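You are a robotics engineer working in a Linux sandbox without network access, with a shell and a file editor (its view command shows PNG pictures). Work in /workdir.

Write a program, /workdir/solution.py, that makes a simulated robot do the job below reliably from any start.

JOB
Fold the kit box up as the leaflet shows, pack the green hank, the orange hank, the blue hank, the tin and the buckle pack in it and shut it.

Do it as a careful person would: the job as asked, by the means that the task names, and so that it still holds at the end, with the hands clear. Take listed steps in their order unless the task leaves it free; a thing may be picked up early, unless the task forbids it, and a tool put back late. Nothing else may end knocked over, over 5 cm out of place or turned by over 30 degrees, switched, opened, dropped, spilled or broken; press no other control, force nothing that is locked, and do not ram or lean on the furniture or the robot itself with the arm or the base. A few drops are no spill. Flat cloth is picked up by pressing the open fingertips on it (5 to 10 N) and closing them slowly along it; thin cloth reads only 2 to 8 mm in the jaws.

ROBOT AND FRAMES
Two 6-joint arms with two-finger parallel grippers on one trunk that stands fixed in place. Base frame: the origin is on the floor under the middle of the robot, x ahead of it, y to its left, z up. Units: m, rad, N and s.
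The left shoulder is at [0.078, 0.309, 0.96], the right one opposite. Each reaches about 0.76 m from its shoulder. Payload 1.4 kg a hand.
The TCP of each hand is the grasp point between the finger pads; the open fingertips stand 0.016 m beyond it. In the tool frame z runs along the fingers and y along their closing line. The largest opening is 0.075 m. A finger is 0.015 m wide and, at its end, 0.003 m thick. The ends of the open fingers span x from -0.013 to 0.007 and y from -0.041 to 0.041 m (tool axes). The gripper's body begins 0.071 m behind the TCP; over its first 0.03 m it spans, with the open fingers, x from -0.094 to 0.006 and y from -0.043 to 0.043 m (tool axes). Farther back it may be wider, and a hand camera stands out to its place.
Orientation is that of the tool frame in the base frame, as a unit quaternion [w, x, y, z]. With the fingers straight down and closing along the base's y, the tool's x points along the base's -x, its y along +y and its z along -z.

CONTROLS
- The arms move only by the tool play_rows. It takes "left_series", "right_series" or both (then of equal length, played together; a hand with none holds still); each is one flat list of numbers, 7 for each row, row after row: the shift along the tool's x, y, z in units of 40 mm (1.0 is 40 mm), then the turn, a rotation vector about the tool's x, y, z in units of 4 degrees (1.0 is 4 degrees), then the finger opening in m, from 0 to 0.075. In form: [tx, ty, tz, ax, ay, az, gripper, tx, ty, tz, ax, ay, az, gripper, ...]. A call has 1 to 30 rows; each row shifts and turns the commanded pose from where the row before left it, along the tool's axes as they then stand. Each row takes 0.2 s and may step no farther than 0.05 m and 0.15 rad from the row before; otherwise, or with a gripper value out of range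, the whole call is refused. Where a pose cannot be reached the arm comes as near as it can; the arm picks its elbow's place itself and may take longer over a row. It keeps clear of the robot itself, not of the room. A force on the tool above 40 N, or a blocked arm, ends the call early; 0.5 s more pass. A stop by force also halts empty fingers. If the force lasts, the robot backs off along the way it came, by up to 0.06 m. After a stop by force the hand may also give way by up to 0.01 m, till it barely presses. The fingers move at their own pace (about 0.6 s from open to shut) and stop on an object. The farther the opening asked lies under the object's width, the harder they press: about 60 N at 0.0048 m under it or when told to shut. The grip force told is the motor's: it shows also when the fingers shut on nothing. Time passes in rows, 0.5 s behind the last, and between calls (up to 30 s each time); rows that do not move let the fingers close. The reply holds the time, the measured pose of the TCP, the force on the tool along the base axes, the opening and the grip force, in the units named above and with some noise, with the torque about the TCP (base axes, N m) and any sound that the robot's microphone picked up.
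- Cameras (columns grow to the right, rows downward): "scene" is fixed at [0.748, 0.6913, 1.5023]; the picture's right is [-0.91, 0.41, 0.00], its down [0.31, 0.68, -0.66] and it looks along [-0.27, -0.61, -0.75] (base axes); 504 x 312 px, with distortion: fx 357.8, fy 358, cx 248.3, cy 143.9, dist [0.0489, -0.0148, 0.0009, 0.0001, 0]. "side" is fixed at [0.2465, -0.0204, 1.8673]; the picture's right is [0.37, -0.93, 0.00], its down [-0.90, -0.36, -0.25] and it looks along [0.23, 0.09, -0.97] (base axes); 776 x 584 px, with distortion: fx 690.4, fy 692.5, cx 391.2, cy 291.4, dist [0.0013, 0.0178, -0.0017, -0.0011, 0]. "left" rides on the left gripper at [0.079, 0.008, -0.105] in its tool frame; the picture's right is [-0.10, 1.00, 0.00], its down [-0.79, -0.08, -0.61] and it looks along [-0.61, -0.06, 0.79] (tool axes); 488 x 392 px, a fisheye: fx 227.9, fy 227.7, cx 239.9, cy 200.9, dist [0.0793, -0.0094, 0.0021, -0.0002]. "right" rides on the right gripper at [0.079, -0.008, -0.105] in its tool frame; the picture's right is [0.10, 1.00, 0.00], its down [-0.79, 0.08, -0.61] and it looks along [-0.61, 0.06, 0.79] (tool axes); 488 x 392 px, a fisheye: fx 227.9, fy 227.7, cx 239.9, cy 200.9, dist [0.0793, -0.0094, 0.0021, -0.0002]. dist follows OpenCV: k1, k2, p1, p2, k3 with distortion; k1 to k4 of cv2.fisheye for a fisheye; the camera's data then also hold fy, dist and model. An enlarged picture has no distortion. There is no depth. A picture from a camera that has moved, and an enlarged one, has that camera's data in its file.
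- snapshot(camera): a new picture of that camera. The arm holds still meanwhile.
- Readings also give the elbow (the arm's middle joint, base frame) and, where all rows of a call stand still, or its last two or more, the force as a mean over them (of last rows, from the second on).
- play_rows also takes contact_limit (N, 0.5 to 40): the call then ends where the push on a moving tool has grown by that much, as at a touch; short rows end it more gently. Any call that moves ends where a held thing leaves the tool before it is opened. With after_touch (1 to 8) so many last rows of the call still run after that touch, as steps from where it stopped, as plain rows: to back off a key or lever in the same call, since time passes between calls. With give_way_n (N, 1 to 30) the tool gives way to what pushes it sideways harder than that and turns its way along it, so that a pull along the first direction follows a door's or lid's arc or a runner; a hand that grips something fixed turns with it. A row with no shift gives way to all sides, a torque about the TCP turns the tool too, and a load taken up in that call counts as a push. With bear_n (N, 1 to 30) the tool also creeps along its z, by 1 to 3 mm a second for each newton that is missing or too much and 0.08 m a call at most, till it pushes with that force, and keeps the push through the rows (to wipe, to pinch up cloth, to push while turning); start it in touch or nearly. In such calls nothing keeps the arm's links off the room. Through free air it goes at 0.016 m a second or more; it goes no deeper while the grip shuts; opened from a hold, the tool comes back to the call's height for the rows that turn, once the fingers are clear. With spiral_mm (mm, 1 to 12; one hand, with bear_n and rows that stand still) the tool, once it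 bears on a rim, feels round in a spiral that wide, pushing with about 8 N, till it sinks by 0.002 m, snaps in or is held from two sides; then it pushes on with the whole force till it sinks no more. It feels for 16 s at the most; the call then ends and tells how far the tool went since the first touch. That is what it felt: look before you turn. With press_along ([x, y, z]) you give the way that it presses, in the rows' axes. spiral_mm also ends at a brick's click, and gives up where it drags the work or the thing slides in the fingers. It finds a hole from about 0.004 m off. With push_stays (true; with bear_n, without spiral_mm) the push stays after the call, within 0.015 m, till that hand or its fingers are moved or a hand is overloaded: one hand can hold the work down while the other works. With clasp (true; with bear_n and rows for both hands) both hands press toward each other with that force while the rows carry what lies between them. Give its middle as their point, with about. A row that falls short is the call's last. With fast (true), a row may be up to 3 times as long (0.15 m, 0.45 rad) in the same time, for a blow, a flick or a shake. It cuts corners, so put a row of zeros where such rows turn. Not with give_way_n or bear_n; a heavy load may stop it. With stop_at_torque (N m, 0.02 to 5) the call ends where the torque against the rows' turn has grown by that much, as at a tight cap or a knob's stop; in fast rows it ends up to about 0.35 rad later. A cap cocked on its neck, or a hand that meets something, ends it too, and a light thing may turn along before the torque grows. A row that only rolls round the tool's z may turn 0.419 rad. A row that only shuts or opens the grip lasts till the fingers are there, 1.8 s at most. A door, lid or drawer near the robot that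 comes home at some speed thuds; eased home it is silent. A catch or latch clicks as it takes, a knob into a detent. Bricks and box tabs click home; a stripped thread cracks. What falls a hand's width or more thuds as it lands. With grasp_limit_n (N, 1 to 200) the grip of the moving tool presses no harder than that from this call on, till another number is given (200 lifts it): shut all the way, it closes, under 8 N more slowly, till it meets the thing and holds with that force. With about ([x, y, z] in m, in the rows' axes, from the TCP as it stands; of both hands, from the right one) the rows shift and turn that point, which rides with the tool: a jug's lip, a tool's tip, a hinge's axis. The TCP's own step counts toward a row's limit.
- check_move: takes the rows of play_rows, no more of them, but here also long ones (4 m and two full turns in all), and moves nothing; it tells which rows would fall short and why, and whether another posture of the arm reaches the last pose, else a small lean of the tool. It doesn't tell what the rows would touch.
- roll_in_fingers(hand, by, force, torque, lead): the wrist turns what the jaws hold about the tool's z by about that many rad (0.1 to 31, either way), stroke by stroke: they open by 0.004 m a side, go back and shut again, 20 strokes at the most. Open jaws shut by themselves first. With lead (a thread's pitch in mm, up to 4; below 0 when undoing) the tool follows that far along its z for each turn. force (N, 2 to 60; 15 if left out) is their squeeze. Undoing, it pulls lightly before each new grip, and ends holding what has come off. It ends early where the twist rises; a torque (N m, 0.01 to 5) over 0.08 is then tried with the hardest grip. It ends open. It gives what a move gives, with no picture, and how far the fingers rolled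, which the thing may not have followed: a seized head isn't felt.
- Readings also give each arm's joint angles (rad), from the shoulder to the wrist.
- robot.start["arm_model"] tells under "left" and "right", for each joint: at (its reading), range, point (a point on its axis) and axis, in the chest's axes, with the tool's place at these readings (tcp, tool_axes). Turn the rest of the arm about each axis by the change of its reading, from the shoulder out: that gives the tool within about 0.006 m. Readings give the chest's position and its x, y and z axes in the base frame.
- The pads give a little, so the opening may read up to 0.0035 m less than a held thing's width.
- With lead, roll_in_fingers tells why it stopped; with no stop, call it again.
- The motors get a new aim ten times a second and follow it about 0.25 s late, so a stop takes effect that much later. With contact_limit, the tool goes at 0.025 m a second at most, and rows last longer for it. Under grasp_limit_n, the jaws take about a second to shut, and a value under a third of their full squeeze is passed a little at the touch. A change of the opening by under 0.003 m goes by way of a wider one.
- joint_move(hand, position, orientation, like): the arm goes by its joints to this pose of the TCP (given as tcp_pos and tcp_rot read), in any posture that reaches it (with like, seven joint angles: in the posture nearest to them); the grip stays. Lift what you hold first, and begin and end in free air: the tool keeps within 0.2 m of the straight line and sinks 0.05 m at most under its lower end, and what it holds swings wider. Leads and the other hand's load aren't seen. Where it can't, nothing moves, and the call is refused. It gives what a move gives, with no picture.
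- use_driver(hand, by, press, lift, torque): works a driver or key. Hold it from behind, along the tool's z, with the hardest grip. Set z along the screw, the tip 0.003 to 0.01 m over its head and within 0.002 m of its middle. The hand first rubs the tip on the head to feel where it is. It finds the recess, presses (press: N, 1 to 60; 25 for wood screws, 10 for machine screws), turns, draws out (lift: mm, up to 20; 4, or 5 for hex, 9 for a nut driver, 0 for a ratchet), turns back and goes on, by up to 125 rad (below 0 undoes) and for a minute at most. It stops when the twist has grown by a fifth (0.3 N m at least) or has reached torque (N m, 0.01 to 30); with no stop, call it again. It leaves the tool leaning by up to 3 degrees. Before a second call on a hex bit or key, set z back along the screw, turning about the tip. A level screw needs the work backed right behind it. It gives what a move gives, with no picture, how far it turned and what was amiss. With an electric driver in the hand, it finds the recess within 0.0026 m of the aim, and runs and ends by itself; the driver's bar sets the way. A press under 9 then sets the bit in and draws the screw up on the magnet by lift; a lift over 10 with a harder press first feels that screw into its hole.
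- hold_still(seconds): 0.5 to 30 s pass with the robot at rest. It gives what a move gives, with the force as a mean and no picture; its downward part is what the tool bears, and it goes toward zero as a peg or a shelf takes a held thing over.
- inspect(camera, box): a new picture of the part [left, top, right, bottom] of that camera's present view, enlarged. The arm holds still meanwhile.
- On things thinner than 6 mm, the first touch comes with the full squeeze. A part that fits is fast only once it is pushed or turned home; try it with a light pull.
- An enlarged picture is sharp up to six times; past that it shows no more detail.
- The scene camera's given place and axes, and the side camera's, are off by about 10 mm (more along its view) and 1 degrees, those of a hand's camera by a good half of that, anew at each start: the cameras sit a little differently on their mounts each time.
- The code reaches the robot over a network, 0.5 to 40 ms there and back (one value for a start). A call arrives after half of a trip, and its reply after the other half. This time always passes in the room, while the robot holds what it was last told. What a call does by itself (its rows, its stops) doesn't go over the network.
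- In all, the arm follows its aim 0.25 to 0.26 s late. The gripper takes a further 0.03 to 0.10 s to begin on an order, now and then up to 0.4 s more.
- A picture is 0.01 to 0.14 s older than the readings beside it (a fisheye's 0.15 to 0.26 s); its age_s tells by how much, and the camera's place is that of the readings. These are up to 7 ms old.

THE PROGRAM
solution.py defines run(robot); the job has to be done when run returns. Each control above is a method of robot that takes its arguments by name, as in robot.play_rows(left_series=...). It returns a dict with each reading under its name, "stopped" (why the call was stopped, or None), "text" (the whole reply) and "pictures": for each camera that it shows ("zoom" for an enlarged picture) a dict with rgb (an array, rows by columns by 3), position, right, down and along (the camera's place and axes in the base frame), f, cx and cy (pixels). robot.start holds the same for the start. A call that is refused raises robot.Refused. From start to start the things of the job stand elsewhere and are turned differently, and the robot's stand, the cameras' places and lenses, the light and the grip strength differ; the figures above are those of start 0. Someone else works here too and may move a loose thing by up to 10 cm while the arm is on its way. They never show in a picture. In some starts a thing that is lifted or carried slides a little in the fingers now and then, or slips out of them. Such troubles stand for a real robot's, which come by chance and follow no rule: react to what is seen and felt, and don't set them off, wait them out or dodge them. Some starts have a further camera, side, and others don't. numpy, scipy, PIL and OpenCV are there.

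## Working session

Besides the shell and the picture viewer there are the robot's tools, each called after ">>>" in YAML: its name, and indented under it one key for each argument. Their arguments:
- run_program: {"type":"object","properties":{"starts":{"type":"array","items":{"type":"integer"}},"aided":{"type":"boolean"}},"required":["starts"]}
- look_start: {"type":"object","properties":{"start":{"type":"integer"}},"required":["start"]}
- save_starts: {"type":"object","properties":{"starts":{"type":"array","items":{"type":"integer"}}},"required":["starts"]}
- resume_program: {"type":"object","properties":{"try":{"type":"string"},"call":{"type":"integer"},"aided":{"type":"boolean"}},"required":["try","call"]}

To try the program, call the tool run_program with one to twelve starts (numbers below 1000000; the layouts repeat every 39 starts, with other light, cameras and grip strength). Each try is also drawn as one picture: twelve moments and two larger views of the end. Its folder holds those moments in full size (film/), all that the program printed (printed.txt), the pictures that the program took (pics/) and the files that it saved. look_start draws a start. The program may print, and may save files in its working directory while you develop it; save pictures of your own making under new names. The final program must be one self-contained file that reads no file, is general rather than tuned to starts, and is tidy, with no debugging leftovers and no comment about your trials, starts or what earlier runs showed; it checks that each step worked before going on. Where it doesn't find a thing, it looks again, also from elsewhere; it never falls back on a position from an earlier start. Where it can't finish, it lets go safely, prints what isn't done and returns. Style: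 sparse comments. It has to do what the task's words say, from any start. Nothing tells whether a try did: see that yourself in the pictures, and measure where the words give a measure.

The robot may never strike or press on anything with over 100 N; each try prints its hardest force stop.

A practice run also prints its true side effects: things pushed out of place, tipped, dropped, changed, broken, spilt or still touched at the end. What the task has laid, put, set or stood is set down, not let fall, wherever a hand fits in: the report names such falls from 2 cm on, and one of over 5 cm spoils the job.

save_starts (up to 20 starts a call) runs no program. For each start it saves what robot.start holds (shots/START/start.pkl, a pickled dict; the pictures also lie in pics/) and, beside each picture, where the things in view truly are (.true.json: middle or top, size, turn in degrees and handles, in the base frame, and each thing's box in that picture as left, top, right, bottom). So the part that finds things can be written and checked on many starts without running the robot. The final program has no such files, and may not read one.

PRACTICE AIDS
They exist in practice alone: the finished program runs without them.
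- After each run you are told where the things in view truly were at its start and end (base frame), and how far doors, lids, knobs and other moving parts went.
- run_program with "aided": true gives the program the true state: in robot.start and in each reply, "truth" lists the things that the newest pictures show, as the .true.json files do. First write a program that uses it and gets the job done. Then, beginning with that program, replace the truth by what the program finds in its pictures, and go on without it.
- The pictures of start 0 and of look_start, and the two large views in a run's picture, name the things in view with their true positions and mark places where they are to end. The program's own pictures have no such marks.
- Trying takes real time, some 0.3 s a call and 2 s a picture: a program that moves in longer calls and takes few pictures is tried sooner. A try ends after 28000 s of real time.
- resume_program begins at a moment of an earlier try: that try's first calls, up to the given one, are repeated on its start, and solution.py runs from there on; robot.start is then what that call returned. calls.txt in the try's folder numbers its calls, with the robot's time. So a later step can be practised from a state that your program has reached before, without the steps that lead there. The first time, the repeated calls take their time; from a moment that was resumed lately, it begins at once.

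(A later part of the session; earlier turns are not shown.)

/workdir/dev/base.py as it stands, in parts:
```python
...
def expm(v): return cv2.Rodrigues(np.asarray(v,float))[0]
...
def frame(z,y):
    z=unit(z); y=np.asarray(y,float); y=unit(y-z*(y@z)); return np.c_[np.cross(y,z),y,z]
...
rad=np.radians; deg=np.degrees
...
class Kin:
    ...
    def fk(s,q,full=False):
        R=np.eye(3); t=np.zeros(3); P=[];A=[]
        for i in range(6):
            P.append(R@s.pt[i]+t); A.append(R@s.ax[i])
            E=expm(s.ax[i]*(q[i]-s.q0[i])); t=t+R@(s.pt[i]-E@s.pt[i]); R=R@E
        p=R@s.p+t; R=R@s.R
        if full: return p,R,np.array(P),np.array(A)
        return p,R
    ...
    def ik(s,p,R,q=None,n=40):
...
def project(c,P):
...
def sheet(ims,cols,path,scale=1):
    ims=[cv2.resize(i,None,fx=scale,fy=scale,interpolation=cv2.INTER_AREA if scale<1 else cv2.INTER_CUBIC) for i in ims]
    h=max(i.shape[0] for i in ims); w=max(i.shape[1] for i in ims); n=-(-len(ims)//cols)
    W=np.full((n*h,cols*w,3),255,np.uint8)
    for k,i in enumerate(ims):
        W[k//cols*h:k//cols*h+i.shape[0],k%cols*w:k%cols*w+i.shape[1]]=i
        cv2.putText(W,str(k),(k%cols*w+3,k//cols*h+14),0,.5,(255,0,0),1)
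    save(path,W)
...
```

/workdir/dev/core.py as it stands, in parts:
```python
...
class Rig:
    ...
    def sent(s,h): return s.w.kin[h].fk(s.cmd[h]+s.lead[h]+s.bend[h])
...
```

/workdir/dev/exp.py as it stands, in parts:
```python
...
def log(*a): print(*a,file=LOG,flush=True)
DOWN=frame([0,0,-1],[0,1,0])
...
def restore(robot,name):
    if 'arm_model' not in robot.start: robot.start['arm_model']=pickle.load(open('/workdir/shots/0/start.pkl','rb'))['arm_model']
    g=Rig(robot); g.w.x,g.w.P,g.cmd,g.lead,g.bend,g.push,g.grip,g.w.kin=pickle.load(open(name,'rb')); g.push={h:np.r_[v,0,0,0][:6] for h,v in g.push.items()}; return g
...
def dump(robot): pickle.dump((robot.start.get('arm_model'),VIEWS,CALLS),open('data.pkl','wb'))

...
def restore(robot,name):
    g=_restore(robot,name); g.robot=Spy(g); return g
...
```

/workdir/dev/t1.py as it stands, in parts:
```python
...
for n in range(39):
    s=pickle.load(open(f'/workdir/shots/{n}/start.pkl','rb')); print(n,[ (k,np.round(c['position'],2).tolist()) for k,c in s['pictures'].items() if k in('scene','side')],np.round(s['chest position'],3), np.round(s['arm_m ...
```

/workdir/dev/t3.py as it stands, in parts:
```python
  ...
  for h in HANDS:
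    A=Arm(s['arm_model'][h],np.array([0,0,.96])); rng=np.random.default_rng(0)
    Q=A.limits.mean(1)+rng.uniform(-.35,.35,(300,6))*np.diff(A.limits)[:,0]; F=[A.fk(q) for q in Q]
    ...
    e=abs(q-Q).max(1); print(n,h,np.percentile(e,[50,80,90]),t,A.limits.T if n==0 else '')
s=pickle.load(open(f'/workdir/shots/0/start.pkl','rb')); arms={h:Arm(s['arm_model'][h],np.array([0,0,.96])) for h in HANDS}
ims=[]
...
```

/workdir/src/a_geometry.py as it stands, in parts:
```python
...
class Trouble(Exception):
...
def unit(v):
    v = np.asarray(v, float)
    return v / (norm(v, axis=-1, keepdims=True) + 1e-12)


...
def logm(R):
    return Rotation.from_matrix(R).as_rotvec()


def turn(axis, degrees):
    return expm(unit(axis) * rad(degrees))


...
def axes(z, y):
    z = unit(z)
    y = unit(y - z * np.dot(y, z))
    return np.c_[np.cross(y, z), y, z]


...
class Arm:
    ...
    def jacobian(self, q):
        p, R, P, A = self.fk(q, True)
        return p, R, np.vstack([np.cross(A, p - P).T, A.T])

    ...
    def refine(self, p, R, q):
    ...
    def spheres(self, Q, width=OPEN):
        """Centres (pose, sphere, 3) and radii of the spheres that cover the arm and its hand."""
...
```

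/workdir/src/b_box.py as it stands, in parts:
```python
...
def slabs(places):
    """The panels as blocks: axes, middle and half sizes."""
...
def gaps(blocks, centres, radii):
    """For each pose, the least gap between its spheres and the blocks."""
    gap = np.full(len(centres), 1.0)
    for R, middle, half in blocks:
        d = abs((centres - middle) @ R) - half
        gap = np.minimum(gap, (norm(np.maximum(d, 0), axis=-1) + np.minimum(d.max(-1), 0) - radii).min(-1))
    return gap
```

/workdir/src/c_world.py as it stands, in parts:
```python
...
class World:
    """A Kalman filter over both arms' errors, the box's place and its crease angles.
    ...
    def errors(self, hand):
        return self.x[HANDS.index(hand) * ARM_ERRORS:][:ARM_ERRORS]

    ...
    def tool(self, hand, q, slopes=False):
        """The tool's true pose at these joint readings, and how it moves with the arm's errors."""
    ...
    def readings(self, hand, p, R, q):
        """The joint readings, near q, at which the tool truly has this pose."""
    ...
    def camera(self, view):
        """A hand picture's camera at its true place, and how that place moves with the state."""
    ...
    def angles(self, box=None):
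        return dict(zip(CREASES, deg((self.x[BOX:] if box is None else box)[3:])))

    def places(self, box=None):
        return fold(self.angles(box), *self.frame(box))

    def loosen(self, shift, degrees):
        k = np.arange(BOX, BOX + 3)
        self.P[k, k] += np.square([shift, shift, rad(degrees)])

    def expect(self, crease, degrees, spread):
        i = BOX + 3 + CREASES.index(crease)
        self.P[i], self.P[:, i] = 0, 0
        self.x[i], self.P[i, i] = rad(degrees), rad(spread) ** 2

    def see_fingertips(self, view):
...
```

```bash
cd /workdir && cat > dev/lib.py <<'E'
import glob
for _f in sorted(glob.glob('/workdir/src/*.py')): exec(compile(open(_f).read(),_f,'exec'))
np.set_printoptions(precision=3, suppress=True, linewidth=200)
E
cat > solution.py <<'E'
import sys; sys.path.insert(0,'/workdir/dev')
from exp import *
def run(robot):
    g=restore(robot,'/workdir/runs/010_start0/cal.pkl'); h='right'; out=[]
    def probe(poses):
        p,R=g.sent(h); rows=[]
        for a,B in poses:
            rows+=[*(R.T@(a-p)/.04),*(logm(R.T@B)/rad(4)),.07]; p,R=a,B
        t=robot.check_move(right_series=[float(x) for x in rows])['text']; out.append((poses,t)); return t
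    for y in (0,-.15,-.3):
      for z in (.755,.85):
        for yaw in (0,90):
            R=Rz(rad(yaw))@DOWN
            log(y,z,yaw,probe([(np.array([.36,-.15,.9]),R)]+[(np.array([.33-.01*k,y-(.03 if y==0 else 0),z]),R) for k in range(25)])[:230])
    for yaw in (0,90,-60):
        for z in (.78,.84):
            R=Rz(rad(yaw))@DOWN
            log('arm',z,yaw,probe([(np.array([.42,-.08+.01*k,z]),R) for k in range(28)])[:230])
    pickle.dump((out,g.q,g.w.kin),open('probe.pkl','wb'))
E
```

```text
(no output)
```

>>> resume_program:
  try: "010_start0"
  call: 9

```text
start 0: the program ran to its end; ended at 10 s after 18 calls; force stops 0; side effects: none; picture: runs/023_start0/film.png
truly, at the start (base frame, m): kit box middle [0.477, -0.028, 0.741], turned 5.0 degrees; green hank middle [0.458, -0.31, 0.75], turned 135.0 degrees; kit box inside top [0.477, -0.026, 0.743], turned 5.0 degrees; orange hank middle [0.44, -0.417, 0.75], turned 129.0 degrees; blue hank middle [0.595, 0.379, 0.75], turned 136.0 degrees; tin middle [0.575, -0.369, 0.749], turned -84.0 degrees; buckle pack middle [0.365, 0.397, 0.749], turned -157.0 degrees; cord end fuser plug middle [0.38, 0.553, 0.83], turned 180.0 degrees; charging pad plug middle [0.1, 0.553, 0.83], turned 180.0 degrees; kit box left front ear middle [0.359, -0.146, 0.741], turned to -0.0 degrees (shut 90.0, open 0.0); cord end fuser cord middle [0.379, 0.641, 0.76]; kit box lid flap middle [0.451, 0.281, 0.741], turned to 0.0 degrees (shut 90.0, open 0.0); kit box left side middle [0.349, -0.039, 0.741], turned to 0.0 degrees (shut 90.0, open 0.0); kit box left lid wing middle [0.342, 0.176, 0.741], turned to 0.0 degrees (shut 90.0, open 0.0); kit box wall top middle [0.489, -0.166, 0.741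], turned to -0.0 degrees (shut 90.0, open 0.0); kit box front wall middle [0.486, -0.136, 0.741], turned to -0.0 degrees (shut 90.0, open 0.0)
truly, at the end (base frame, m): kit box middle [0.477, -0.028, 0.741], turned 5.0 degrees; green hank middle [0.458, -0.31, 0.75], turned 135.0 degrees; kit box inside top [0.477, -0.026, 0.743], turned 5.0 degrees; orange hank middle [0.44, -0.417, 0.75], turned 129.0 degrees; blue hank middle [0.595, 0.379, 0.75], turned 136.0 degrees; tin middle [0.575, -0.369, 0.749], turned -84.0 degrees; buckle pack middle [0.365, 0.397, 0.749], turned -157.0 degrees; kit box lid middle [0.459, 0.182, 0.741], turned to 0.0 degrees (shut 90.0, open 0.0); kit box left front ear middle [0.359, -0.146, 0.741], turned to -0.0 degrees (shut 90.0, open 0.0); kit box front wall middle [0.486, -0.136, 0.741], turned to -0.0 degrees (shut 90.0, open 0.0); kit box left lid wing middle [0.342, 0.176, 0.741], turned to 0.0 degrees (shut 90.0, open 0.0); kit box wall top middle [0.489, -0.166, 0.741], turned to -0.0 degrees (shut 90.0, open 0.0); kit box inner wall middle [0.492, -0.195, 0.741], turned to -0.0 degrees (shut 90.0, open 0.0); kit box lid flap middle [0.451, 0.281, 0.741], turned to 0.0 degrees (shut 90.0, open 0.0); kit box left side middle [0.349, -0.039, 0.741], turned to 0.0 degrees (shut 90.0, open 0.0); kit box back wall middle [0.468, 0.08, 0.741], turned to -0.0 degrees (shut 90.0, open 0.0)
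truly, parts that move: kit box left front ear turns from 90 (shut) to 0 (open) degrees: -0 at the start, -0 to -0 on the way, -0 at the end; kit box lid flap turns from 90 (shut) to 0 (open) degrees: 0 at the start, 0 to 0 on the way, 0 at the end; kit box left side turns from 90 (shut) to 0 (open) degrees: 0 at the start, 0 to 0 on the way, 0 at the end; kit box left lid wing turns from 90 (shut) to 0 (open) degrees: 0 at the start, 0 to 0 on the way, 0 at the end; kit box wall top turns from 90 (shut) to 0 (open) degrees: -0 at the start, -0 to -0 on the way, -0 at the end; kit box front wall turns from 90 (shut) to 0 (open) degrees: -0 at the start, -0 to -0 on the way, -0 at the end; kit box lid turns from 90 (shut) to 0 (open) degrees: 0 at the start, 0 to 0 on the way, 0 at the end; kit box inner wall turns from 90 (shut) to 0 (open) degrees: -0 at the start, -0 to -0 on the way, -0 at the end
```

```bash
cd /workdir && cat runs/$(ls runs | tail -1)/log.txt
```

```text
0 0.755 0 right hand would fall short: row 19, 20, 21, 22, 23, 24, 25, 26 (row 19: the arm would meet the robot's body; short by 0.011 m and 0.0 rad; no clear posture reaches the last pose from here)
0 0.755 90 right hand would fall short: row 13, 14, 15, 16, 17, 18, 19, 20, 21, 22, 23, 24, 25, 26 (row 13: the arm would meet the robot's body; short by 0.008 m and 0.0 rad; no clear posture reaches the last pose from here)
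0 0.85 0 right hand would fall short: row 19, 20, 21, 22, 23, 24, 25, 26 (row 19: the arm would meet the robot's body; short by 0.011 m and 0.0 rad; no clear posture reaches the last pose from here)
0 0.85 90 right hand would fall short: row 15, 16, 17, 18, 19, 20, 21, 22, 23, 24, 25, 26 (row 15: the arm would meet the robot's body; short by 0.008 m and 0.0 rad; no clear posture reaches the last pose from here)
-0.15 0.755 0 right hand would fall short: row 19, 20, 21, 22, 23, 24, 25, 26 (row 19: the arm would meet the robot's body; short by 0.011 m and 0.0 rad; no clear posture reaches the last pose from here)
-0.15 0.755 90 right hand would fall short: row 13, 14, 15, 16, 17, 18, 19, 20, 21, 22, 23, 24, 25, 26 (row 13: the arm would meet the robot's body; short by 0.009 m and 0.0 rad; no clear posture reaches the last pose from here)
-0.15 0.85 0 right hand would fall short: row 19, 20, 21, 22, 23, 24, 25, 26 (row 19: the arm would meet the robot's body; short by 0.01 m and 0.0 rad; no clear posture reaches the last pose from here)
-0.15 0.85 90 right hand would fall short: row 15, 16, 17, 18, 19, 20, 21, 22, 23, 24, 25, 26 (row 15: the arm would meet the robot's body; short by 0.009 m and 0.0 rad; no clear posture reaches the last pose from here)
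-0.3 0.755 0 right hand would fall short: row 15, 16, 17, 18, 19, 20, 21, 22, 23, 24, 25, 26 (row 15: the arm would meet the robot's body; short by 0.005 m and 0.0 rad; no clear posture reaches the last pose from here)
-0.3 0.755 90 right hand would fall short: row 13, 14, 15, 16, 17, 18, 19, 20, 21, 22, 23, 24, 25, 26 (row 13: the arm would meet the robot's body; short by 0.007 m and 0.0 rad; no clear posture reaches the last pose from here)
-0.3 0.85 0 right hand would fall short: row 13, 14, 15, 16, 17, 18, 19, 20, 21, 22, 23, 24, 25, 26 (row 13: the arm would meet the robot's body; short by 0.008 m and 0.0 rad; no clear posture reaches the last pose from here)
-0.3 0.85 90 right hand would fall short: row 15, 16, 17, 18, 19, 20, 21, 22, 23, 24, 25, 26 (row 15: the arm would meet the robot's body; short by 0.009 m and 0.0 rad; no clear posture reaches the last pose from here)
arm 0.78 0 right hand would fall short: row 15, 16, 17, 18, 19, 20, 21, 22, 23, 24, 25, 26, 27, 28 (row 15: the arm can't take that pose from this posture; short by 0.011 m and 0.0 rad; no clear posture reaches the last pose from here)
arm 0.84 0 right hand would fall short: row 13, 14, 15, 16, 17, 18, 19, 20, 21, 22, 23, 24, 25, 26, 27, 28 (row 13: joint 4 at its end (1 is at the shoulder); short by 0.008 m and 0.0 rad; no clear posture reaches the last pose from here)
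arm 0.78 90 right hand would fall short: row 8, 9, 10, 11, 12, 13, 14, 15, 16, 17, 18, 19, 20, 21, 22, 23, 24, 25, 26, 27, 28 (row 8: the arm would meet the other arm; short by 0.005 m and 0.0 rad; no clear posture reaches the last pose from 
arm 0.84 90 right hand would fall short: row 10, 11, 12, 13, 14, 15, 16, 17, 18, 19, 20, 21, 22, 23, 24, 25, 26, 27, 28 (row 10: the arm would meet the other arm; short by 0.004 m and 0.0 rad; no clear posture reaches the last pose from here)
arm 0.78 -60 right hand would fall short: row 18, 19, 20, 21, 22, 23, 24, 25, 26, 27, 28 (row 18: the arm would meet the other arm; short by 0.011 m and 0.0 rad; no clear posture reaches the last pose from here)
arm 0.84 -60 right hand would fall short: row 19, 20, 21, 22, 23, 24, 25, 26, 27, 28 (row 19: joint 4 at its end (1 is at the shoulder); short by 0.009 m and 0.0 rad; no clear posture reaches the last pose from here; it does with the tool turn
```

```bash
cd /workdir && cat > dev/t4.py <<'E'
import sys; sys.path.insert(0,'/workdir/dev')
import pickle,re,base
from lib import *
out,q,_=pickle.load(open('runs/023_start0/probe.pkl','rb'))
st=pickle.load(open('shots/0/start.pkl','rb'))
A={h:Arm(st['arm_model'][h],np.array(st['chest position'])) for h in HANDS}
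CL,rl=A['left'].spheres(q['left'])
for poses,t in out:
    k=int(re.search(r'\(row (\d+)',t)[1])-1; s=float(re.search(r'short by ([\d.]+)',t)[1])
    p,R=poses[k]; p=p+unit(poses[k-1][0]-p)*s; Q,room=A['right'].ik(p,R); C,r=A['right'].spheres(Q,.07); C=C[0]
    if 'body' in t:
        lo=C[:,0]-r; lo[:5]=9; i=np.argsort(lo)[:2]; print(p,room,[(j,round(lo[j],3),round(C[j,2],3)) for j in i])
    else:
        D=norm(C[:,None]-CL[0],axis=2)-r[:,None]-rl; print(p,room,Q,D.min().round(3),np.unravel_index(D.argmin(),D.shape),t[t.index('(row'):][:50])
E
python3 dev/t4.py | sed 's/np.int64//g;s/np.float64//g'
```

```text
[ 0.171 -0.03   0.755] [0.881] [((18), (0.064), (0.863)), ((19), (0.107), (0.87))]
[ 0.228 -0.03   0.755] [0.984] [((5), (0.143), (1.152)), ((6), (0.155), (1.11))]
[ 0.171 -0.03   0.85 ] [0.718] [((18), (0.064), (0.958)), ((19), (0.107), (0.965))]
[ 0.208 -0.03   0.85 ] [0.671] [((5), (0.108), (1.209)), ((6), (0.124), (1.178))]
[ 0.171 -0.15   0.755] [0.463] [((18), (0.064), (0.863)), ((19), (0.107), (0.87))]
[ 0.229 -0.15   0.755] [0.639] [((5), (0.148), (1.168)), ((6), (0.159), (1.122))]
[ 0.17 -0.15  0.85] [0.615] [((18), (0.063), (0.958)), ((5), (0.082), (1.221))]
[ 0.209 -0.15   0.85 ] [0.726] [((5), (0.091), (1.222)), ((6), (0.112), (1.187))]
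[ 0.205 -0.3    0.755] [0.354] [((18), (0.098), (0.863)), ((19), (0.141), (0.87))]
[ 0.227 -0.3    0.755] [0.289] [((5), (0.148), (1.174)), ((6), (0.158), (1.127))]
[ 0.228 -0.3    0.85 ] [0.604] [((5), (0.103), (1.221)), ((18), (0.121), (0.958))]
[ 0.209 -0.3    0.85 ] [0.417] [((5), (0.038), (1.213)), ((6), (0.073), (1.18))]
[0.42  0.049 0.78 ] [-0.309] [[0.712 1.454 0.24  1.447 1.571 0.712]] -0.005 ((10), (14)) (row 15: the arm can't take that pose from this po
[0.42  0.032 0.84 ] [-0.307] [[0.688 1.336 0.24  1.565 1.571 0.688]] 0.008 ((10), (10)) (row 13: joint 4 at its end (1 is at the shoulder)
[ 0.42  -0.015  0.78 ] [0.506] [[ 0.74   1.034  1.078  1.03   1.571 -0.831]] 0.001 ((10), (13)) (row 8: the arm would meet the other arm; short by
[0.42  0.006 0.84 ] [0.242] [[ 0.771  1.059  0.789  1.294  1.571 -0.8  ]] 0.003 ((10), (12)) (row 10: the arm would meet the other arm; short b
[0.42  0.079 0.78 ] [0.267] [[0.728 1.172 0.807 1.163 1.571 1.776]] -0.015 ((18), (21)) (row 18: the arm would meet the other arm; short b
[0.42  0.091 0.84 ] [-0.126] [[0.746 1.25  0.414 1.478 1.571 1.793]] -0.011 ((18), (15)) (row 19: joint 4 at its end (1 is at the shoulder)
```

```bash
cd /workdir && cat > src/d_rig.py <<'E'


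# An aim for a hand: the TCP's true pose, the opening, and the force and torque that the tool is to exert.
Key = namedtuple("Key", "p R width push", defaults=(None, np.zeros(6)))
STIFFNESS = np.array([80, 80, 80, 10, 10, 10.0])
FRICTION_LAG = np.array([0.005, 0.014, 0.009, 0.006, 0.008, 0.008])
DOWN = axes(-EZ, EY)
TABLE_TOP = (np.eye(3), EZ * (TABLE - 0.5), np.array([2, 2, 0.5]))
TRUNK = [(np.eye(3), np.array([0, 0, 0.86]), np.array([0.158, 0.45, 0.06]))]
TRUNK += [(np.eye(3), np.array([0.06, y, 1]), np.array([0.075, 0.06, 0.12])) for y in (-0.3, 0.3)]
FOREARM, FINGERS = 7, 6


def other(hand):
    return HANDS[hand == "left"]


def between(a, b, step=0.06):
    return np.linspace(a, b, int(abs(b - a).max() / step) + 2)


class Rig:
    """Moves the arms along joint paths, leading the soft joints by their friction and by the force wanted."""

    def __init__(self, robot):
        self.robot = robot
        chest = np.array(robot.start["chest position"])
        self.arms = {h: Arm(robot.start["arm_model"][h], chest) for h in HANDS}
        self.world = World(self.arms)
        self.q, self.furniture, self.loose = {}, [], {}
        self.note(robot.start)
        self.aim = dict(self.q)
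        self.lead, self.bend, self.push = ({h: np.zeros(6) for h in HANDS} for _ in range(3))
        self.width = {h: min(OPEN, robot.start[h + "_width"]) for h in HANDS}

    def note(self, reply):
        self.reply = reply
        for h in HANDS:
            R = Rotation.from_quat(np.roll(reply[h + "_tcp_rot"], -1)).as_matrix()
            self.q[h] = self.arms[h].refine(reply[h + "_tcp_pos"], R, np.array(reply[h + "_joint angles"])[JOINTS])

    def pose(self, hand):
        return self.world.tool(hand, self.q[hand])

    def opening(self, hand):
        return self.reply[hand + "_width"]

    def view(self, hand):
        picture = self.robot.snapshot(camera=hand)["pictures"][hand]
        p, R = self.arms[hand].fk(self.q[hand])
        return {**picture, "hand": hand, "q": self.q[hand], "mount": R.T @ (picture["position"] - p),
                "axes": R.T @ np.c_[picture["right"], picture["down"], picture["along"]]}

    def sent(self, hand):
        return self.aim[hand] + self.lead[hand] + self.bend[hand]

    def bending(self, hand, q, push):
        return self.arms[hand].jacobian(q)[2].T @ push / STIFFNESS if push.any() else np.zeros(6)

    def series(self, hand, Q, widths):
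        poses = [self.arms[hand].fk(q) for q in Q]
        return np.array([[*(R.T @ (b - a) / 0.04), *(logm(R.T @ B) / rad(4)), np.clip(w, 0, OPEN)]
                         for (a, R), (b, B), w in zip(poses, poses[1:], widths)]).round(5)

    def send(self, sent, widths, **options):
        """Plays the steps between these joint aims, split where they are too long for a row."""
        scale = 3 if options.get("fast") else 1
        while True:
            rows = {h: self.series(h, sent[h], widths[h]) for h in sent}
            long = np.flatnonzero(np.any([(norm(r[:, :3], axis=1) > 1.24 * scale) |
                                          (norm(r[:, 3:6], axis=1) > 2.13 * scale) for r in rows.values()], 0))
            if not len(long):
                break
            sent = {h: np.insert(Q, long + 1, (Q[long] + Q[long + 1]) / 2, 0) for h, Q in sent.items()}
            widths = {h: np.insert(w, long, w[long]) for h, w in widths.items()}
        for k in range(0, len(rows[next(iter(rows))]), 30):
            self.note(self.robot.play_rows(**{h + "_series": r[k:k + 30].ravel().tolist() for h, r in rows.items()},
                                           **options))
            if self.reply["stopped"] or "short" in self.reply["text"]:
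                for h in rows:
                    self.aim[h] = self.q[h]
                    self.lead[h], self.bend[h], self.push[h] = np.zeros((3, 6))
                raise Trouble(self.reply["stopped"] or "an arm fell short of its aim")

    def play(self, paths, **options):
        """Plays each hand's rows of joint angles, opening and push."""
        count = max(map(len, paths.values()))
        sent, widths = {}, {}
        for h, path in paths.items():
            path = path + path[-1:] * (count - len(path))
            sent[h], widths[h] = [self.sent(h)], np.array([row[1] for row in path], float)
            for q, self.width[h], self.push[h] in path:
                self.lead[h] = np.clip(self.lead[h] + 3 * (q - self.aim[h]), -FRICTION_LAG, FRICTION_LAG)
                self.aim[h], self.bend[h] = q, self.bending(h, q, self.push[h])
                sent[h].append(self.sent(h))
        self.send({h: np.array(Q) for h, Q in sent.items()}, widths, **options)

    def line(self, hand, keys, speed=0.12, spin=0.5):
        """Rows along straight pieces through the keys."""
        q, width, push, rows = self.aim[hand], self.width[hand], self.push[hand], []
        p, R = self.world.tool(hand, q)
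        for key in keys:
            width, twist = width if key.width is None else key.width, logm(key.R @ R.T)
            seconds = max(norm(key.p - p) / speed, norm(twist) / spin, norm(key.push - push) / 25)
            n = max(1, round(seconds / 0.2 + 0.3))
            for s in np.arange(1, n + 1) / n:
                q = self.world.readings(hand, p + (key.p - p) * s, expm(twist * s) @ R, q)
                rows.append((q, width, push + (key.push - push) * s))
            p, R, push = key.p, key.R, key.push
        return rows

    def move(self, hand, keys, speed=0.12, spin=0.5, **options):
        self.play({hand: self.line(hand, keys, speed, spin)}, **options)

    def settle(self, hand, tolerance=0.0015):
        """Trims the lead until the arm, in free air, stands at its aim."""
        for _ in range(2):
            arm, miss, lead = self.arms[hand], self.aim[hand] - self.q[hand], self.lead[hand]
            if norm(arm.fk(self.aim[hand])[0] - arm.fk(self.q[hand])[0]) < tolerance:
                return
            before = self.sent(hand)
            trimmed = np.where(miss * lead > 0, lead + 0.8 * miss, np.sign(miss) * FRICTION_LAG * 0.8)
            self.lead[hand] = np.where(abs(miss) < 0.0012, lead, trimmed).clip(-2 * FRICTION_LAG, 2 * FRICTION_LAG)
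            self.send({hand: np.array([before, self.sent(hand)])}, {hand: np.array([self.width[hand]])})

    def obstacles(self):
        return [TABLE_TOP, *self.furniture, *self.loose.values()]

    def clearance(self, hand, Q, width, blocks):
        centres, radii = self.arms[hand].spheres(Q + self.world.errors(hand)[:6], width)
        return np.minimum(gaps(blocks, centres, radii), gaps(TRUNK, centres[:, FOREARM:], radii[FOREARM:]) + 0.015)

    def apart(self, left, right, widths=(OPEN, OPEN)):
        """The gap between the arms at each pair of joint angles."""
        (a, r), (b, s) = self.arms["left"].spheres(left, widths[0]), self.arms["right"].spheres(right, widths[1])
        return (norm(a[:, :, None] - b[:, None], axis=3) - r[:, None] - s).min((1, 2))

    def solve(self, hand, key):
        q = self.arms[hand].ik(key.p, key.R)[0][0] - self.world.errors(hand)[:6]
        return self.world.readings(hand, key.p, key.R, q)

    def parked(self, hand):
        side = 1 if hand == "left" else -1
        return Key(np.array([0.33, side * 0.33, TABLE + 0.23]), turn(EY, -15) @ DOWN)

    def route(self, hand, goal, width):
        """The shortest clear way to these joint angles, as a chain of postures."""
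        arm, start = self.arms[hand], self.aim[hand]
        blocks = self.obstacles() + slabs(self.world.places())

        def raised(q):
            p, R = arm.fk(q)
            Q, room = arm.ik([p + EZ * z - R[:, 2] * z / 2 for z in (0.03, 0.06, 0.1)], [R] * 3)
            return [[]] + [[above] for above in Q[room > 0.02]]

        def cost(chain):
            return sum(abs(b - a).max() + 0.1 for a, b in zip(chain, chain[1:]))

        park = self.solve(hand, self.parked(hand))
        middles = [[], [(start + goal) / 4 + park / 2], [np.r_[park[:5], (start[5] + goal[5]) / 2]], [park]]
        chains = [[start, *a, *m, *b, goal] for a in raised(start) for m in middles for b in raised(goal)]
        ends = self.clearance(hand, np.array([start, goal]), width, blocks)
        best = -1, None
        for chain in sorted(chains, key=cost):
            Q = np.vstack([between(a, b) for a, b in zip(chain, chain[1:])])
            away = abs(Q[:, None] - [start, goal]).max(2)
            wanted = np.minimum(0.035, (ends - 0.003 + 0.05 * away).min(1))
            slack = (self.clearance(hand, Q, width, blocks) - wanted).min()
            if slack >= 0:
                return chain
            best = max(best, (slack, chain), key=lambda pair: pair[0])
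        if best[0] < -0.015:
            raise Trouble(f"no clear way for the {hand} hand")
        return best[1]

    def pace(self, hand, chain, speed):
        rows = []
        for a, b in zip(chain, chain[1:]):
            steps = self.series(hand, np.linspace(a, b, 9), np.zeros(8))
            n = max(norm(steps[:, :3], axis=1).max(), norm(steps[:, 3:6], axis=1).max() / 2) * 8 / speed
            rows += list(np.linspace(a, b, int(n) + 2)[1:])
        return rows

    def go(self, goals, speed=1.6):
        """Takes the hands through free air to these keys, together or one behind the other."""
        widths = {h: self.width[h] if h not in goals or goals[h].width is None else goals[h].width for h in HANDS}
        ways = {h: [self.aim[h]] for h in HANDS}
        for h, key in goals.items():
            ways[h] = self.pace(h, self.route(h, self.solve(h, key), max(widths[h], self.width[h])), speed)
        for wait, first in itertools.product((0, 3, 6, 12, 30), HANDS):
            late = other(first)
            timed = {first: ways[first], late: [self.aim[late]] * min(wait, len(ways[first])) + ways[late]}
            count = max(map(len, timed.values()))
            timed = {h: np.array(Q + Q[-1:] * (count + 1 - len(Q))) for h, Q in timed.items()}
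            gap = self.apart(*(timed[h] + self.bend[h] for h in HANDS), [widths[h] for h in HANDS])
            if gap.min() > min(0.02, gap[0] - 0.004, gap[-1] - 0.004) and gap[-1] > 0.005:
                paths = {h: [(q, widths[h], np.zeros(6)) for q in timed[h]] for h in goals}
                return self.play(paths, **({"fast": True} if speed > 1 else {}))
        if all(norm(self.pose(h)[0] - self.parked(h).p) < 0.05 for h in goals):
            raise Trouble("the arms are in each other's way")
        for h in goals:
            self.go({h: self.parked(h)}, speed)
        self.go(goals, speed)

    def rate(self, hand, keys, blocks, beside=None):
        """The joint angles for these keys, and their least margin to joint limits and obstacles (1 is ample)."""
        arm, e = self.arms[hand], self.world.errors(hand)
        true, room = arm.ik([k.p - e[10:13] for k in keys], [k.R for k in keys])
        if room.min() < -0.05:
            return true, room.min() - 1
        sent = true - e[:6] + [self.bending(hand, q, k.push) for q, k in zip(true, keys)]
        room = min(room.min() + 0.05, (sent - arm.limits[:, 0]).min(), (arm.limits[:, 1] - sent).min())
        width = max(k.width or 0 for k in keys)
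        centres, radii = arm.spheres(true, width)
        gap = min(gaps(blocks, centres[:, :-FINGERS - 2], radii[:-FINGERS - 2]).min(),
                  gaps(self.furniture, centres, radii).min())
        centres, radii = arm.spheres(np.vstack([true, sent]), width)
        gap = min(gap, gaps(TRUNK, centres[:, FOREARM:], radii[FOREARM:]).min() + 0.004)
        if beside is not None:
            pair = np.vstack([true, sent]), beside
            gap = min(gap, self.apart(*(pair if hand == "left" else pair[::-1]), (width, width)).min() - 0.006)
        return true, min((room - 0.04) / 0.2, gap / 0.02, 1)
E
cat > dev/h.py <<'E'
# development harness: logging, checkpoints
import sys,os,pickle,glob,time
exec(open('/workdir/dev/lib.py').read())
LOG=open('log.txt','a') if 'runs' in os.getcwd() else sys.stdout
def log(*a): print(*a,file=LOG,flush=True)
def save(path,rgb): cv2.imwrite(path,np.ascontiguousarray(rgb[...,::-1]))
def draw(c,places,k=1,col=(0,255,0)):
    im=cv2.resize(c['rgb'],None,fx=k,fy=k,interpolation=cv2.INTER_CUBIC)
    for n,(R,t) in places.items():
        P=np.c_[PANELS[n].outline,np.full(len(PANELS[n].outline),CARD/2)]@R.T+t
        Q=np.concatenate([np.linspace(a,b,8) for a,b in zip(P,np.roll(P,-1,0))])
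        u=(project(c,Q)+.5)*k-.5
        cv2.polylines(im,[np.round(u*16).clip(-1e6,1e6).astype(np.int32)],True,col,1,cv2.LINE_AA,4)
    return im
def truth(g):
    T=g.reply.get('truth') or []
    return {t['name'][8:]:round(t['now']) for t in T if 'now' in t and t['name'].startswith('kit') and abs(t['now'])>.6},[(*t['centre'][:2],t['yaw'],t['tilt']) for t in T if t['name']=='kit box']
f1=lambda v:' '.join('%.0f'%x for x in v)
def state(g,tag,hs=HANDS):
    R0,t0=g.world.frame(); out=['%.0f'%g.reply['t'],tag]; o=np.array([0,0,TIP])
    for h in hs:
        p,R=g.pose(h); a,B=g.world.tool(h,g.aim[h])
        out+=[h[0].upper(),'tip',f1(R0.T@(p+R@o-t0)*1e3),'| miss',f1(R0.T@(a+B@o-p-R@o)*1e3),'| F',f1(R0.T@np.array(g.reply[h+'_contact_force'])),'| w %.1f g %.0f'%(g.opening(h)*1e3,g.reply[h+'_grip_force'])]
    out+=[l for l in g.reply['text'].split('\n') if 'sound' in l or 'hear' in l or 'short' in l or 'click' in l]
    if 'truth' in g.reply: out+=truth(g)
    log(*out)
def keep(g,tag=''):
    os.makedirs('st',exist_ok=True); d={k:v for k,v in g.__dict__.items() if k not in('robot','world','arms','reply')}
    pickle.dump((d,g.world.x,g.world.P,g.robot.start.get('arm_model')),open('st/%.1f.pkl'%g.reply['t'],'wb')); log('keep',tag,'t',g.reply['t'],'call',getattr(g.robot,'n','?'))
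class Count:
    def __init__(s,robot,n): s.robot=robot; s.start=robot.start; s.Refused=robot.Refused; s.n=n; s.t=robot.start['t']
    def __getattr__(s,name):
        f=getattr(s.robot,name)
        def call(**k):
            r=f(**k); s.n+=1; return r
        return call
def resume(robot,run,cls,n=0):
    f=min(glob.glob(f'/workdir/runs/{run}*/st/*.pkl'),key=lambda x:abs(float(os.path.basename(x)[:-4])-robot.start['t'])); log('from',f,robot.start['t'])
    d,x,P,m=pickle.load(open(f,'rb')); robot.start['arm_model']=m; robot.start.setdefault('chest position',[0,0,.96])
    g=cls(Count(robot,n)); g.__dict__.update(d); g.world.x,g.world.P=x,P; return g
NS=[0]
def show(g,v,k=1):
    NS[0]+=1; os.makedirs('my',exist_ok=True); save('my/%03d.png'%NS[0],draw(g.world.camera(v)[0],g.world.places(),k))
    pickle.dump((v,g.world.x,g.world.P,g.reply.get('truth')),open('my/%03d.pkl'%NS[0],'wb'))
def peek(g,at,half=50,cam='side'):
    c=pickle.load(open('/workdir/shots/%d/start.pkl'%int(os.getcwd().split('start')[-1].split('_')[0]),'rb'))['pictures'][cam]; R0,t0=g.world.frame()
    u=project(c,R0@mm(at)+t0); H,W=c['rgb'].shape[:2]; hy=half*H/W; x=np.clip(u[0],half,W-half); y=np.clip(u[1],hy,H-hy)
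    z=g.robot.inspect(camera=cam,box=[int(x-half),int(y-hy),int(x+half),int(y+hy)])['pictures']['zoom']
    NS[0]+=1; os.makedirs('my',exist_ok=True); save('my/%03d.png'%NS[0],z['rgb'])
E
cat > dev/last.py <<'E'
import sys,glob,os; sys.path.insert(0,'/workdir/dev')
from base import *
a=sys.argv[1:]; d=sorted(glob.glob('/workdir/runs/'+os.environ.get('R','')+'*'))[-1]; print(d)
if os.path.exists(d+'/log.txt') and not os.environ.get('Q'): print(open(d+'/log.txt').read()[-7000:])
f=sorted(glob.glob(d+'/my/*.png'))
if a: f=eval('f[%s]'%a[0])
if f: sheet([cv2.imread(x)[...,::-1] for x in f],int(a[1]) if len(a)>1 else 4,'/workdir/pics/a.png',float(a[2]) if len(a)>2 else 1)
E
python3 - <<'E'
import pickle
st=pickle.load(open('/workdir/shots/0/start.pkl','rb')); print([k for k in st])
E
```

```text
['stopped', 'text', 't', 'left_tcp_pos', 'left_tcp_rot', 'left_contact_force', 'left_torque', 'left_width', 'left_grip_force', 'left_joint angles', 'left_elbow', 'right_tcp_pos', 'right_tcp_rot', 'right_contact_force', 'right_torque', 'right_width', 'right_grip_force', 'right_joint angles', 'right_elbow', 'chest position', 'chest axes', 'pictures', 'arm_model']
```

```bash
cd /workdir && cat > src/f_fold.py <<'E'


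Plan = namedtuple("Plan", "cost hand make")
# For each wall that lies flat at first: its height, and the middle and half length of its straight edge (mm).
WALLS = {"side": (53, 0, 55), "wing": (45, 227, 22), "flap": (45.4, 0, 55), "top": (58.5, 0, 22)}
ANCHOR_FORCE = 25


def fingertip(point, R, width=0.0, force=np.zeros(3), offset=np.zeros(3)):
    """The key that puts the middle of the fingertips, or the place that far beside it, at a point."""
    lever = R[:, 2] * TIP + offset
    return Key(point - lever, R, width, np.r_[force, np.cross(lever, force)])


class Stroke:
    """One finger pins the card behind a crease; the other grips the wall's edge and lifts it as the hand tilts.

    Once the wall stands steeply between the fingers, the edge slides on the pad and the closing grip folds it over.
    """

    def __init__(self, world, name, goal, along, flip, lean, tilt):
        self.world, self.name, self.goal, self.flip, self.lean, self.tilt = world, name, rad(goal), flip, lean, tilt
        height, middle, half = mm(WALLS[name.split()[-1]])
        panel, angles = PANELS[name], world.angles()
        self.out = np.cross(panel.axis, EZ)
        self.origin = panel.pivot * [1, 1, 0] + abs(panel.axis) * (middle + along * half)
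        self.height, self.start = height, rad(angles[name] + (angles["inner wall"] if name == "wall top" else 0))
        self.reach = height * np.cos(self.start) + CARD / 2 * np.sin(self.start)
        self.rise = height * np.sin(self.start) - CARD / 2
        self.pin = np.clip(OPEN - self.reach - 0.008, 0.009, 0.045)

    def stuck_angle(self, tilt):
        t = rad(tilt)
        return t + np.arcsin(min(1, (self.rise + self.pin * np.sin(t) + CARD / 2 * np.cos(t)) / self.height))

    def slides(self, tilt):
        return deg(self.stuck_angle(tilt)) - tilt > 47

    def shut_width(self, pin=None):
        pin, a = self.pin if pin is None else pin, self.goal
        return max(0.004, (pin * np.sin(a) + CARD / 2 * (1 + np.cos(a))) / np.sin(a - rad(self.tilt)))

    def span(self, tilt):
        if self.slides(tilt):
            return self.shut_width()
        t = rad(tilt)
        return self.pin * np.cos(t) + self.height * np.cos(self.stuck_angle(tilt) - t)

    def key(self, tilt, span, width=None, up=0.0, back=0.0, force=ANCHOR_FORCE):
        R, t = self.world.frame()
        out = R @ self.out
        closing = out * np.cos(rad(tilt)) + EZ * np.sin(rad(tilt))
        tool = turn(closing, self.lean) @ axes(out * np.sin(rad(tilt)) - EZ * np.cos(rad(tilt)), closing * self.flip)
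        point = R @ self.origin + t - out * self.pin + EZ * (CARD + up) - tool[:, 2] * back
        return fingertip(point, tool, span if width is None else width, -EZ * force, -closing * span / 2)

    def hover(self):
        return self.key(-2, OPEN, up=self.rise + 0.025, force=0)

    def keys(self):
        return [self.hover(), self.key(-2, OPEN), *(self.key(t, self.span(t)) for t in (self.tilt / 2, self.tilt)),
                self.key(self.tilt * 0.6, OPEN, back=0.05, force=0)]


class Folder(Rig):
    def look(self, hand, reaches=(14, 10, 7, 5, 3, 2, 2)):
        view = self.view(hand)
        matched = self.world.fit(view, reaches)
        self.seen(view, matched)
        return matched

    def seen(self, view, matched):
        pass

    def rest(self, hand, seconds):
        return [(self.aim[hand], self.width[hand], self.push[hand])] * round(seconds / 0.2)

    def choose(self, plans, blocks, what, beside=None):
        """The cheapest plan that keeps clear of joint limits and obstacles."""
        best = np.inf, None
        for plan in sorted(plans, key=lambda plan: plan.cost):
            if plan.cost >= best[0]:
                break
            Q, margin = self.rate(plan.hand, plan.make.keys(), blocks, beside)
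            cost = plan.cost + 2 * (1 - margin) + 0.2 * abs(Q[0] - self.aim[plan.hand]).max()
            if margin > 0 and cost < best[0]:
                best = cost, plan
        if best[1] is None:
            raise Trouble(f"no way to reach {what}")
        return best[1]

    def blocks(self, *without):
        return self.obstacles() + slabs({n: p for n, p in self.world.places().items() if n not in without})

    def raise_wall(self, name, goal):
        plans = []
        for along, flip, lean, tilt in itertools.product((0, -1, 1), (1, -1), (0, -20, 20), (50, 42, 34, 26, 20)):
            stroke = Stroke(self.world, name, goal, along, flip, lean, tilt)
            wanted = 50 if not stroke.slides(30) else 40 if goal < 150 else 32
            cost = abs(tilt - wanted) / 12 + 0.2 * abs(along) + abs(lean) / 50
            plans += [Plan(cost, hand, stroke) for hand in HANDS]
        _, hand, stroke = self.choose(plans, self.blocks(name), f"the {name}")
        self.go({hand: stroke.hover(), other(hand): self.parked(other(hand))})
        self.world.loosen(0.002, 0.5)
        self.look(hand)
        self.move(hand, [stroke.key(-2, OPEN, up=0.008, force=0)])
        self.settle(hand)
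        self.move(hand, [stroke.key(-2, OPEN, force=0), stroke.key(-2, OPEN)], 0.04)
        self.move(hand, [stroke.key(-2, stroke.span(-2), 0.03)] * 4, grasp_limit_n=26)
        pin = np.clip(self.opening(hand) + 0.001 - stroke.reach, stroke.pin - 0.007, stroke.pin + 0.007)
        shut = stroke.shut_width(pin)
        self.trace("gripped", hand, stroke, pin, shut)
        tilts = np.linspace(-2, stroke.tilt, stroke.tilt // 4 + 1)[1:]
        rows = self.line(hand, [stroke.key(t, stroke.span(t), shut) for t in tilts], spin=0.35)
        self.play({hand: rows + rows[-1:] * 10})
        self.trace("tilted", hand)
        over = self.opening(hand) < shut + 0.008
        if over:
            self.play({hand: self.rest(hand, 2.4)})
            self.trace("held", hand)
            back, angle = stroke.tilt, 0.6 * goal - 3
            self.move(hand, [stroke.key(back, w) for w in np.linspace(shut + 0.006, OPEN, 5)], grasp_limit_n=200)
        else:
            angle = 0.57 * deg(stroke.stuck_angle(stroke.tilt)) - 3
            back = next(t for t in np.arange(-2, 50) if deg(stroke.stuck_angle(t)) > angle)
            tilts = np.linspace(stroke.tilt, back, 5)[1:]
            self.move(hand, [stroke.key(t, stroke.span(t), shut) for t in tilts] + [stroke.key(back, OPEN)] * 2)
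        self.move(hand, [stroke.key(back, OPEN, force=0), stroke.key(back, OPEN, back=0.035, force=0),
                         stroke.key(15, OPEN, up=0.07, force=0)], 0.2, 0.7)
        self.world.expect(name, angle, 10)
        self.world.loosen(0.002, 0.5)
        self.look(hand, (30, 22, 16, 10, 7, 5, 3, 2, 2))
        self.trace("after", hand)

    def trace(self, *_):
        pass
E
cat >> dev/h.py <<'E'
class Dev(Folder):
    def seen(s,v,m): show(s,v); log('  look',NS[0],v['hand'],m,{k:round(a) for k,a in s.world.angles().items() if abs(a)>1},s.world.x[BOX:BOX+3])
    def trace(s,tag,h,*a):
        if a and isinstance(a[0],Stroke): k=a[0]; log('  stroke',k.name,'flip',k.flip,'lean',k.lean,'tilt',k.tilt,'origin',f1(k.origin*1e3),'pin %.1f meas %.1f shut %.1f'%(k.pin*1e3,a[1]*1e3,a[2]*1e3))
        state(s,tag,[h] if h else HANDS)
def calib(g,b):
    w=g.world; w.x[BOX:BOX+3]=b
    for k,(p,yaw,pitch,roll) in enumerate([([.36,.2,.95],35,0,0),([.46,.17,.86],0,28,17),([.42,.16,.84],75,6,-17)]):
        g.go({h:Key(np.array(p)*[1,sg,1]+[0,.03,0],turn(EZ,-sg*yaw)@expm(rad([sg*roll,-pitch,0]))@DOWN,OPEN) for h,sg in zip(HANDS,(1,-1))})
        for h in HANDS:
            v=g.view(h); w.see_fingertips(v); g.seen(v,w.fit(v,(30,24,18,14,10,7,5,3,2,2)))
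E
cat > solution.py <<'E'
exec(open('/workdir/dev/h.py').read())
def run(robot):
    g=Dev(Count(robot,0)); g.furniture=[(np.eye(3),np.array([.85,0,.85]),np.array([.12,.3,.15]))]
    calib(g,[.477,-.028,rad(5)]); keep(g,'cal')
    for name in ('right side','left side'):
        for k in range(3):
            if g.world.angles()[name]>70: break
            g.raise_wall(name,137)
        keep(g,name)
E
```

```text
(no output)
```

>>> run_program:
  starts: [0]
  aided: true

```text
start 0: the program crashed; ended at 6 s after 9 calls; force stops 0; side effects: none; picture: runs/024_start0/film.png
truly, at the start (base frame, m): kit box middle [0.477, -0.028, 0.741], turned 5.0 degrees; green hank middle [0.458, -0.31, 0.75], turned 135.0 degrees; kit box inside top [0.477, -0.026, 0.743], turned 5.0 degrees; orange hank middle [0.44, -0.417, 0.75], turned 129.0 degrees; blue hank middle [0.595, 0.379, 0.75], turned 136.0 degrees; tin middle [0.575, -0.369, 0.749], turned -84.0 degrees; buckle pack middle [0.365, 0.397, 0.749], turned -157.0 degrees; cord end fuser plug middle [0.38, 0.553, 0.83], turned 180.0 degrees; charging pad plug middle [0.1, 0.553, 0.83], turned 180.0 degrees; kit box left front ear middle [0.359, -0.146, 0.741], turned to -0.0 degrees (shut 90.0, open 0.0); cord end fuser cord middle [0.379, 0.641, 0.76]; kit box lid flap middle [0.451, 0.281, 0.741], turned to 0.0 degrees (shut 90.0, open 0.0); kit box left side middle [0.349, -0.039, 0.741], turned to 0.0 degrees (shut 90.0, open 0.0); kit box left lid wing middle [0.342, 0.176, 0.741], turned to 0.0 degrees (shut 90.0, open 0.0); kit box wall top middle [0.489, -0.166, 0.741], turned to -0.0 degrees (shut 90.0, open 0.0); kit box front wall middle [0.486, -0.136, 0.741], turned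 to -0.0 degrees (shut 90.0, open 0.0)
truly, at the end (base frame, m): kit box middle [0.477, -0.028, 0.741], turned 5.0 degrees; green hank middle [0.458, -0.31, 0.75], turned 135.0 degrees; kit box inside top [0.477, -0.026, 0.743], turned 5.0 degrees; orange hank middle [0.44, -0.417, 0.75], turned 129.0 degrees; blue hank middle [0.595, 0.379, 0.75], turned 136.0 degrees; tin middle [0.575, -0.369, 0.749], turned -84.0 degrees; buckle pack middle [0.365, 0.397, 0.749], turned -157.0 degrees; kit box left front ear middle [0.359, -0.146, 0.741], turned to -0.0 degrees (shut 90.0, open 0.0); kit box lid middle [0.459, 0.182, 0.741], turned to 0.0 degrees (shut 90.0, open 0.0); kit box left lid wing middle [0.342, 0.176, 0.741], turned to 0.0 degrees (shut 90.0, open 0.0); kit box front wall middle [0.486, -0.136, 0.741], turned to -0.0 degrees (shut 90.0, open 0.0); kit box wall top middle [0.489, -0.166, 0.741], turned to -0.0 degrees (shut 90.0, open 0.0); kit box lid flap middle [0.451, 0.281, 0.741], turned to 0.0 degrees (shut 90.0, open 0.0); kit box inner wall middle [0.492, -0.195, 0.741], turned to -0.0 degrees (shut 90.0, open 0.0); kit box left side middle [0.349, -0.039, 0.741], turned to 0.0 degrees (shut 90.0, open 0.0); kit box back wall middle [0.468, 0.08, 0.741], turned to -0.0 degrees (shut 90.0, open 0.0)
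truly, parts that move: kit box left front ear turns from 90 (shut) to 0 (open) degrees: -0 at the start, -0 to -0 on the way, -0 at the end; kit box lid flap turns from 90 (shut) to 0 (open) degrees: 0 at the start, 0 to 0 on the way, 0 at the end; kit box left side turns from 90 (shut) to 0 (open) degrees: 0 at the start, 0 to 0 on the way, 0 at the end; kit box left lid wing turns from 90 (shut) to 0 (open) degrees: 0 at the start, 0 to 0 on the way, 0 at the end; kit box wall top turns from 90 (shut) to 0 (open) degrees: -0 at the start, -0 to -0 on the way, -0 at the end; kit box front wall turns from 90 (shut) to 0 (open) degrees: -0 at the start, -0 to -0 on the way, -0 at the end; kit box lid turns from 90 (shut) to 0 (open) degrees: 0 at the start, 0 to 0 on the way, 0 at the end; kit box inner wall turns from 90 (shut) to 0 (open) degrees: -0 at the start, -0 to -0 on the way, -0 at the end
Traceback (most recent call last):
  File "solution.py", line 8, in run
    g.raise_wall(name,137)
    ~~~~~~~~~~~~^^^^^^^^^^
  File "/workdir/src/f_fold.py", line 102, in raise_wall
    _, hand, stroke = self.choose(plans, self.blocks(name), f"the {name}")
                      ~~~~~~~~~~~^^^^^^^^^^^^^^^^^^^^^^^^^^^^^^^^^^^^^^^^^
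  File "/workdir/src/f_fold.py", line 89, in choose
    raise Trouble(f"no way to reach {what}")
<run_path>.Trouble: no way to reach the right side
```

```bash
cd /workdir && python3 dev/last.py '6:' 4 .8
```

```text
/workdir/runs/024_start0
  look 1 left 202 {} [ 0.478 -0.027  0.076]
  look 2 right 172 {} [ 0.488 -0.025  0.11 ]
  look 3 left 112 {} [ 0.485 -0.025  0.096]
  look 4 right 93 {} [ 0.486 -0.024  0.096]
  look 5 left 139 {} [ 0.484 -0.023  0.101]
  look 6 right 122 {} [ 0.486 -0.021  0.107]
keep cal t 6.0 call 9
```

```bash
cd /workdir && cat > dev/mock.py <<'E'
class Mock:
    class Refused(Exception): pass
    def __init__(s,n):
        s.start=pickle.load(open(f'/workdir/shots/{n}/start.pkl','rb')); s.t=0; s.n=0
        s.arms={h:Arm(s.start['arm_model'][h],np.array(s.start['chest position'])) for h in HANDS}
        s.q={h:np.array(s.start[h+'_joint angles'])[JOINTS] for h in HANDS}; s.w={h:OPEN for h in HANDS}; s.pose={}; s.g=None; s.wid=None
        for h in HANDS:
            s.pose[h]=np.array(s.start[h+'_tcp_pos']),Rotation.from_quat(np.roll(s.start[h+'_tcp_rot'],-1)).as_matrix()
    def reply(s):
        r={'t':s.t,'stopped':None,'text':''}
        for h in HANDS:
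            q=s.g.aim[h] if s.g else s.q[h]; p,R=s.arms[h].fk(q)
            r.update({h+'_tcp_pos':p,h+'_tcp_rot':np.roll(Rotation.from_matrix(R).as_quat(),1),h+'_joint angles':np.insert(q,2,0),h+'_width':s.wid(h) if s.wid else s.w[h],h+'_grip_force':0,h+'_contact_force':[0,0,0]})
        return r
    def play_rows(s,**k):
        s.n+=1
        for h in HANDS:
            if h+'_series' not in k: continue
            rows=np.reshape(k[h+'_series'],(-1,7)); assert len(rows)<=30; f=3 if k.get('fast') else 1
            for r in rows:
                assert norm(r[:3])*.04<=.05*f and norm(r[3:6])*rad(4)<=.15*f and 0<=r[6]<=.075,r
                p,R=s.pose[h]; s.pose[h]=p+R@r[:3]*.04,R@expm(r[3:6]*rad(4)); s.w[h]=r[6]
                q,room=s.arms[h].ik(*s.pose[h]); s.q[h]=q[0]; L=s.arms[h].limits
                if (q<L[:,0]-.01).any() or (q>L[:,1]+.01).any(): print('LIMIT',h,q)
        s.t+=.5+.2*len(rows); return s.reply()
    def hold_still(s,seconds): s.t+=seconds; return s.reply()
    def snapshot(s,camera):
        c=dict(s.start['pictures'][camera]); c['rgb']=c['rgb']*0; return {**s.reply(),'pictures':{camera:c}}
    def check_move(s,**k): return {'text':'every row is in reach'}
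E
cat > dev/t5.py <<'E'
exec(open('/workdir/dev/h.py').read()); exec(open('/workdir/dev/mock.py').read())
m=Mock(0); g=Folder(m); m.g=g; g.furniture=[(np.eye(3),np.array([.85,0,.85]),np.array([.12,.3,.15]))]
g.world.x[BOX:BOX+3]=[.477,-.028,rad(5)]
for name in('right side','left side'):
  for h in HANDS:
    for flip in(1,-1):
        s=Stroke(g.world,name,137,0,flip,0,42); K=s.keys(); Q,mg=g.rate(h,K,g.blocks(name)); print(name,h,flip,mg, g.arms[h].ik([k.p for k in K],[k.R for k in K])[1])
        C,r=g.arms[h].spheres(Q); print('   ',[round(gaps([b],C[:,:-8],r[:-8]).min(),3) for b in g.blocks(name)[:4]],gaps(TRUNK,C[:,7:],r[7:]).min())
E
python3 dev/t5.py | sed 's/np.float64//g'; Q=1 python3 dev/last.py ':' 3 .8
```

```text
right side left 1 -3.048767753087365 [-0.489 -0.471 -1.268 -2.049 -1.606]
    [(0.028), (0.11), (0.04), (0.096)] 0.2044405941955561
right side left -1 -3.5274630770248514 [-0.954 -0.936 -1.737 -2.527 -2.076]
    [(0.028), (0.145), (0.026), (0.09)] 0.1757298379650646
right side right 1 -3.3831558924094294 [-0.679 -0.661 -1.54  -2.383 -1.904]
    [(0.028), (0.131), (0.025), (0.037)] 0.18455504917020385
right side right -1 -3.072929054653925 [-0.379 -0.362 -1.238 -2.073 -1.6  ]
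    [(0.029), (0.089), (0.027), (0.026)] 0.20068611563797342
left side left 1 1 [0.197 0.232 0.811 0.872 0.829]
    [(0.027), (0.238), (0.052), (0.065)] 0.06964022191285257
left side left -1 -1.4614660280774197 [-0.302 -0.302 -0.41  -0.453 -0.461]
    [(0.027), (0.241), (0.052), (0.097)] 0.05789553219852169
left side right 1 -1.09929328367773 [ 0.01   0.01  -0.063 -0.073 -0.099]
    [(0.027), (0.228), (0.052), (0.064)] 0.049569531561209475
left side right -1 1 [0.575 0.638 1.187 0.921 1.143]
    [(0.027), (0.242), (0.052), (0.097)] 0.05255971770036361
/workdir/runs/024_start0
```

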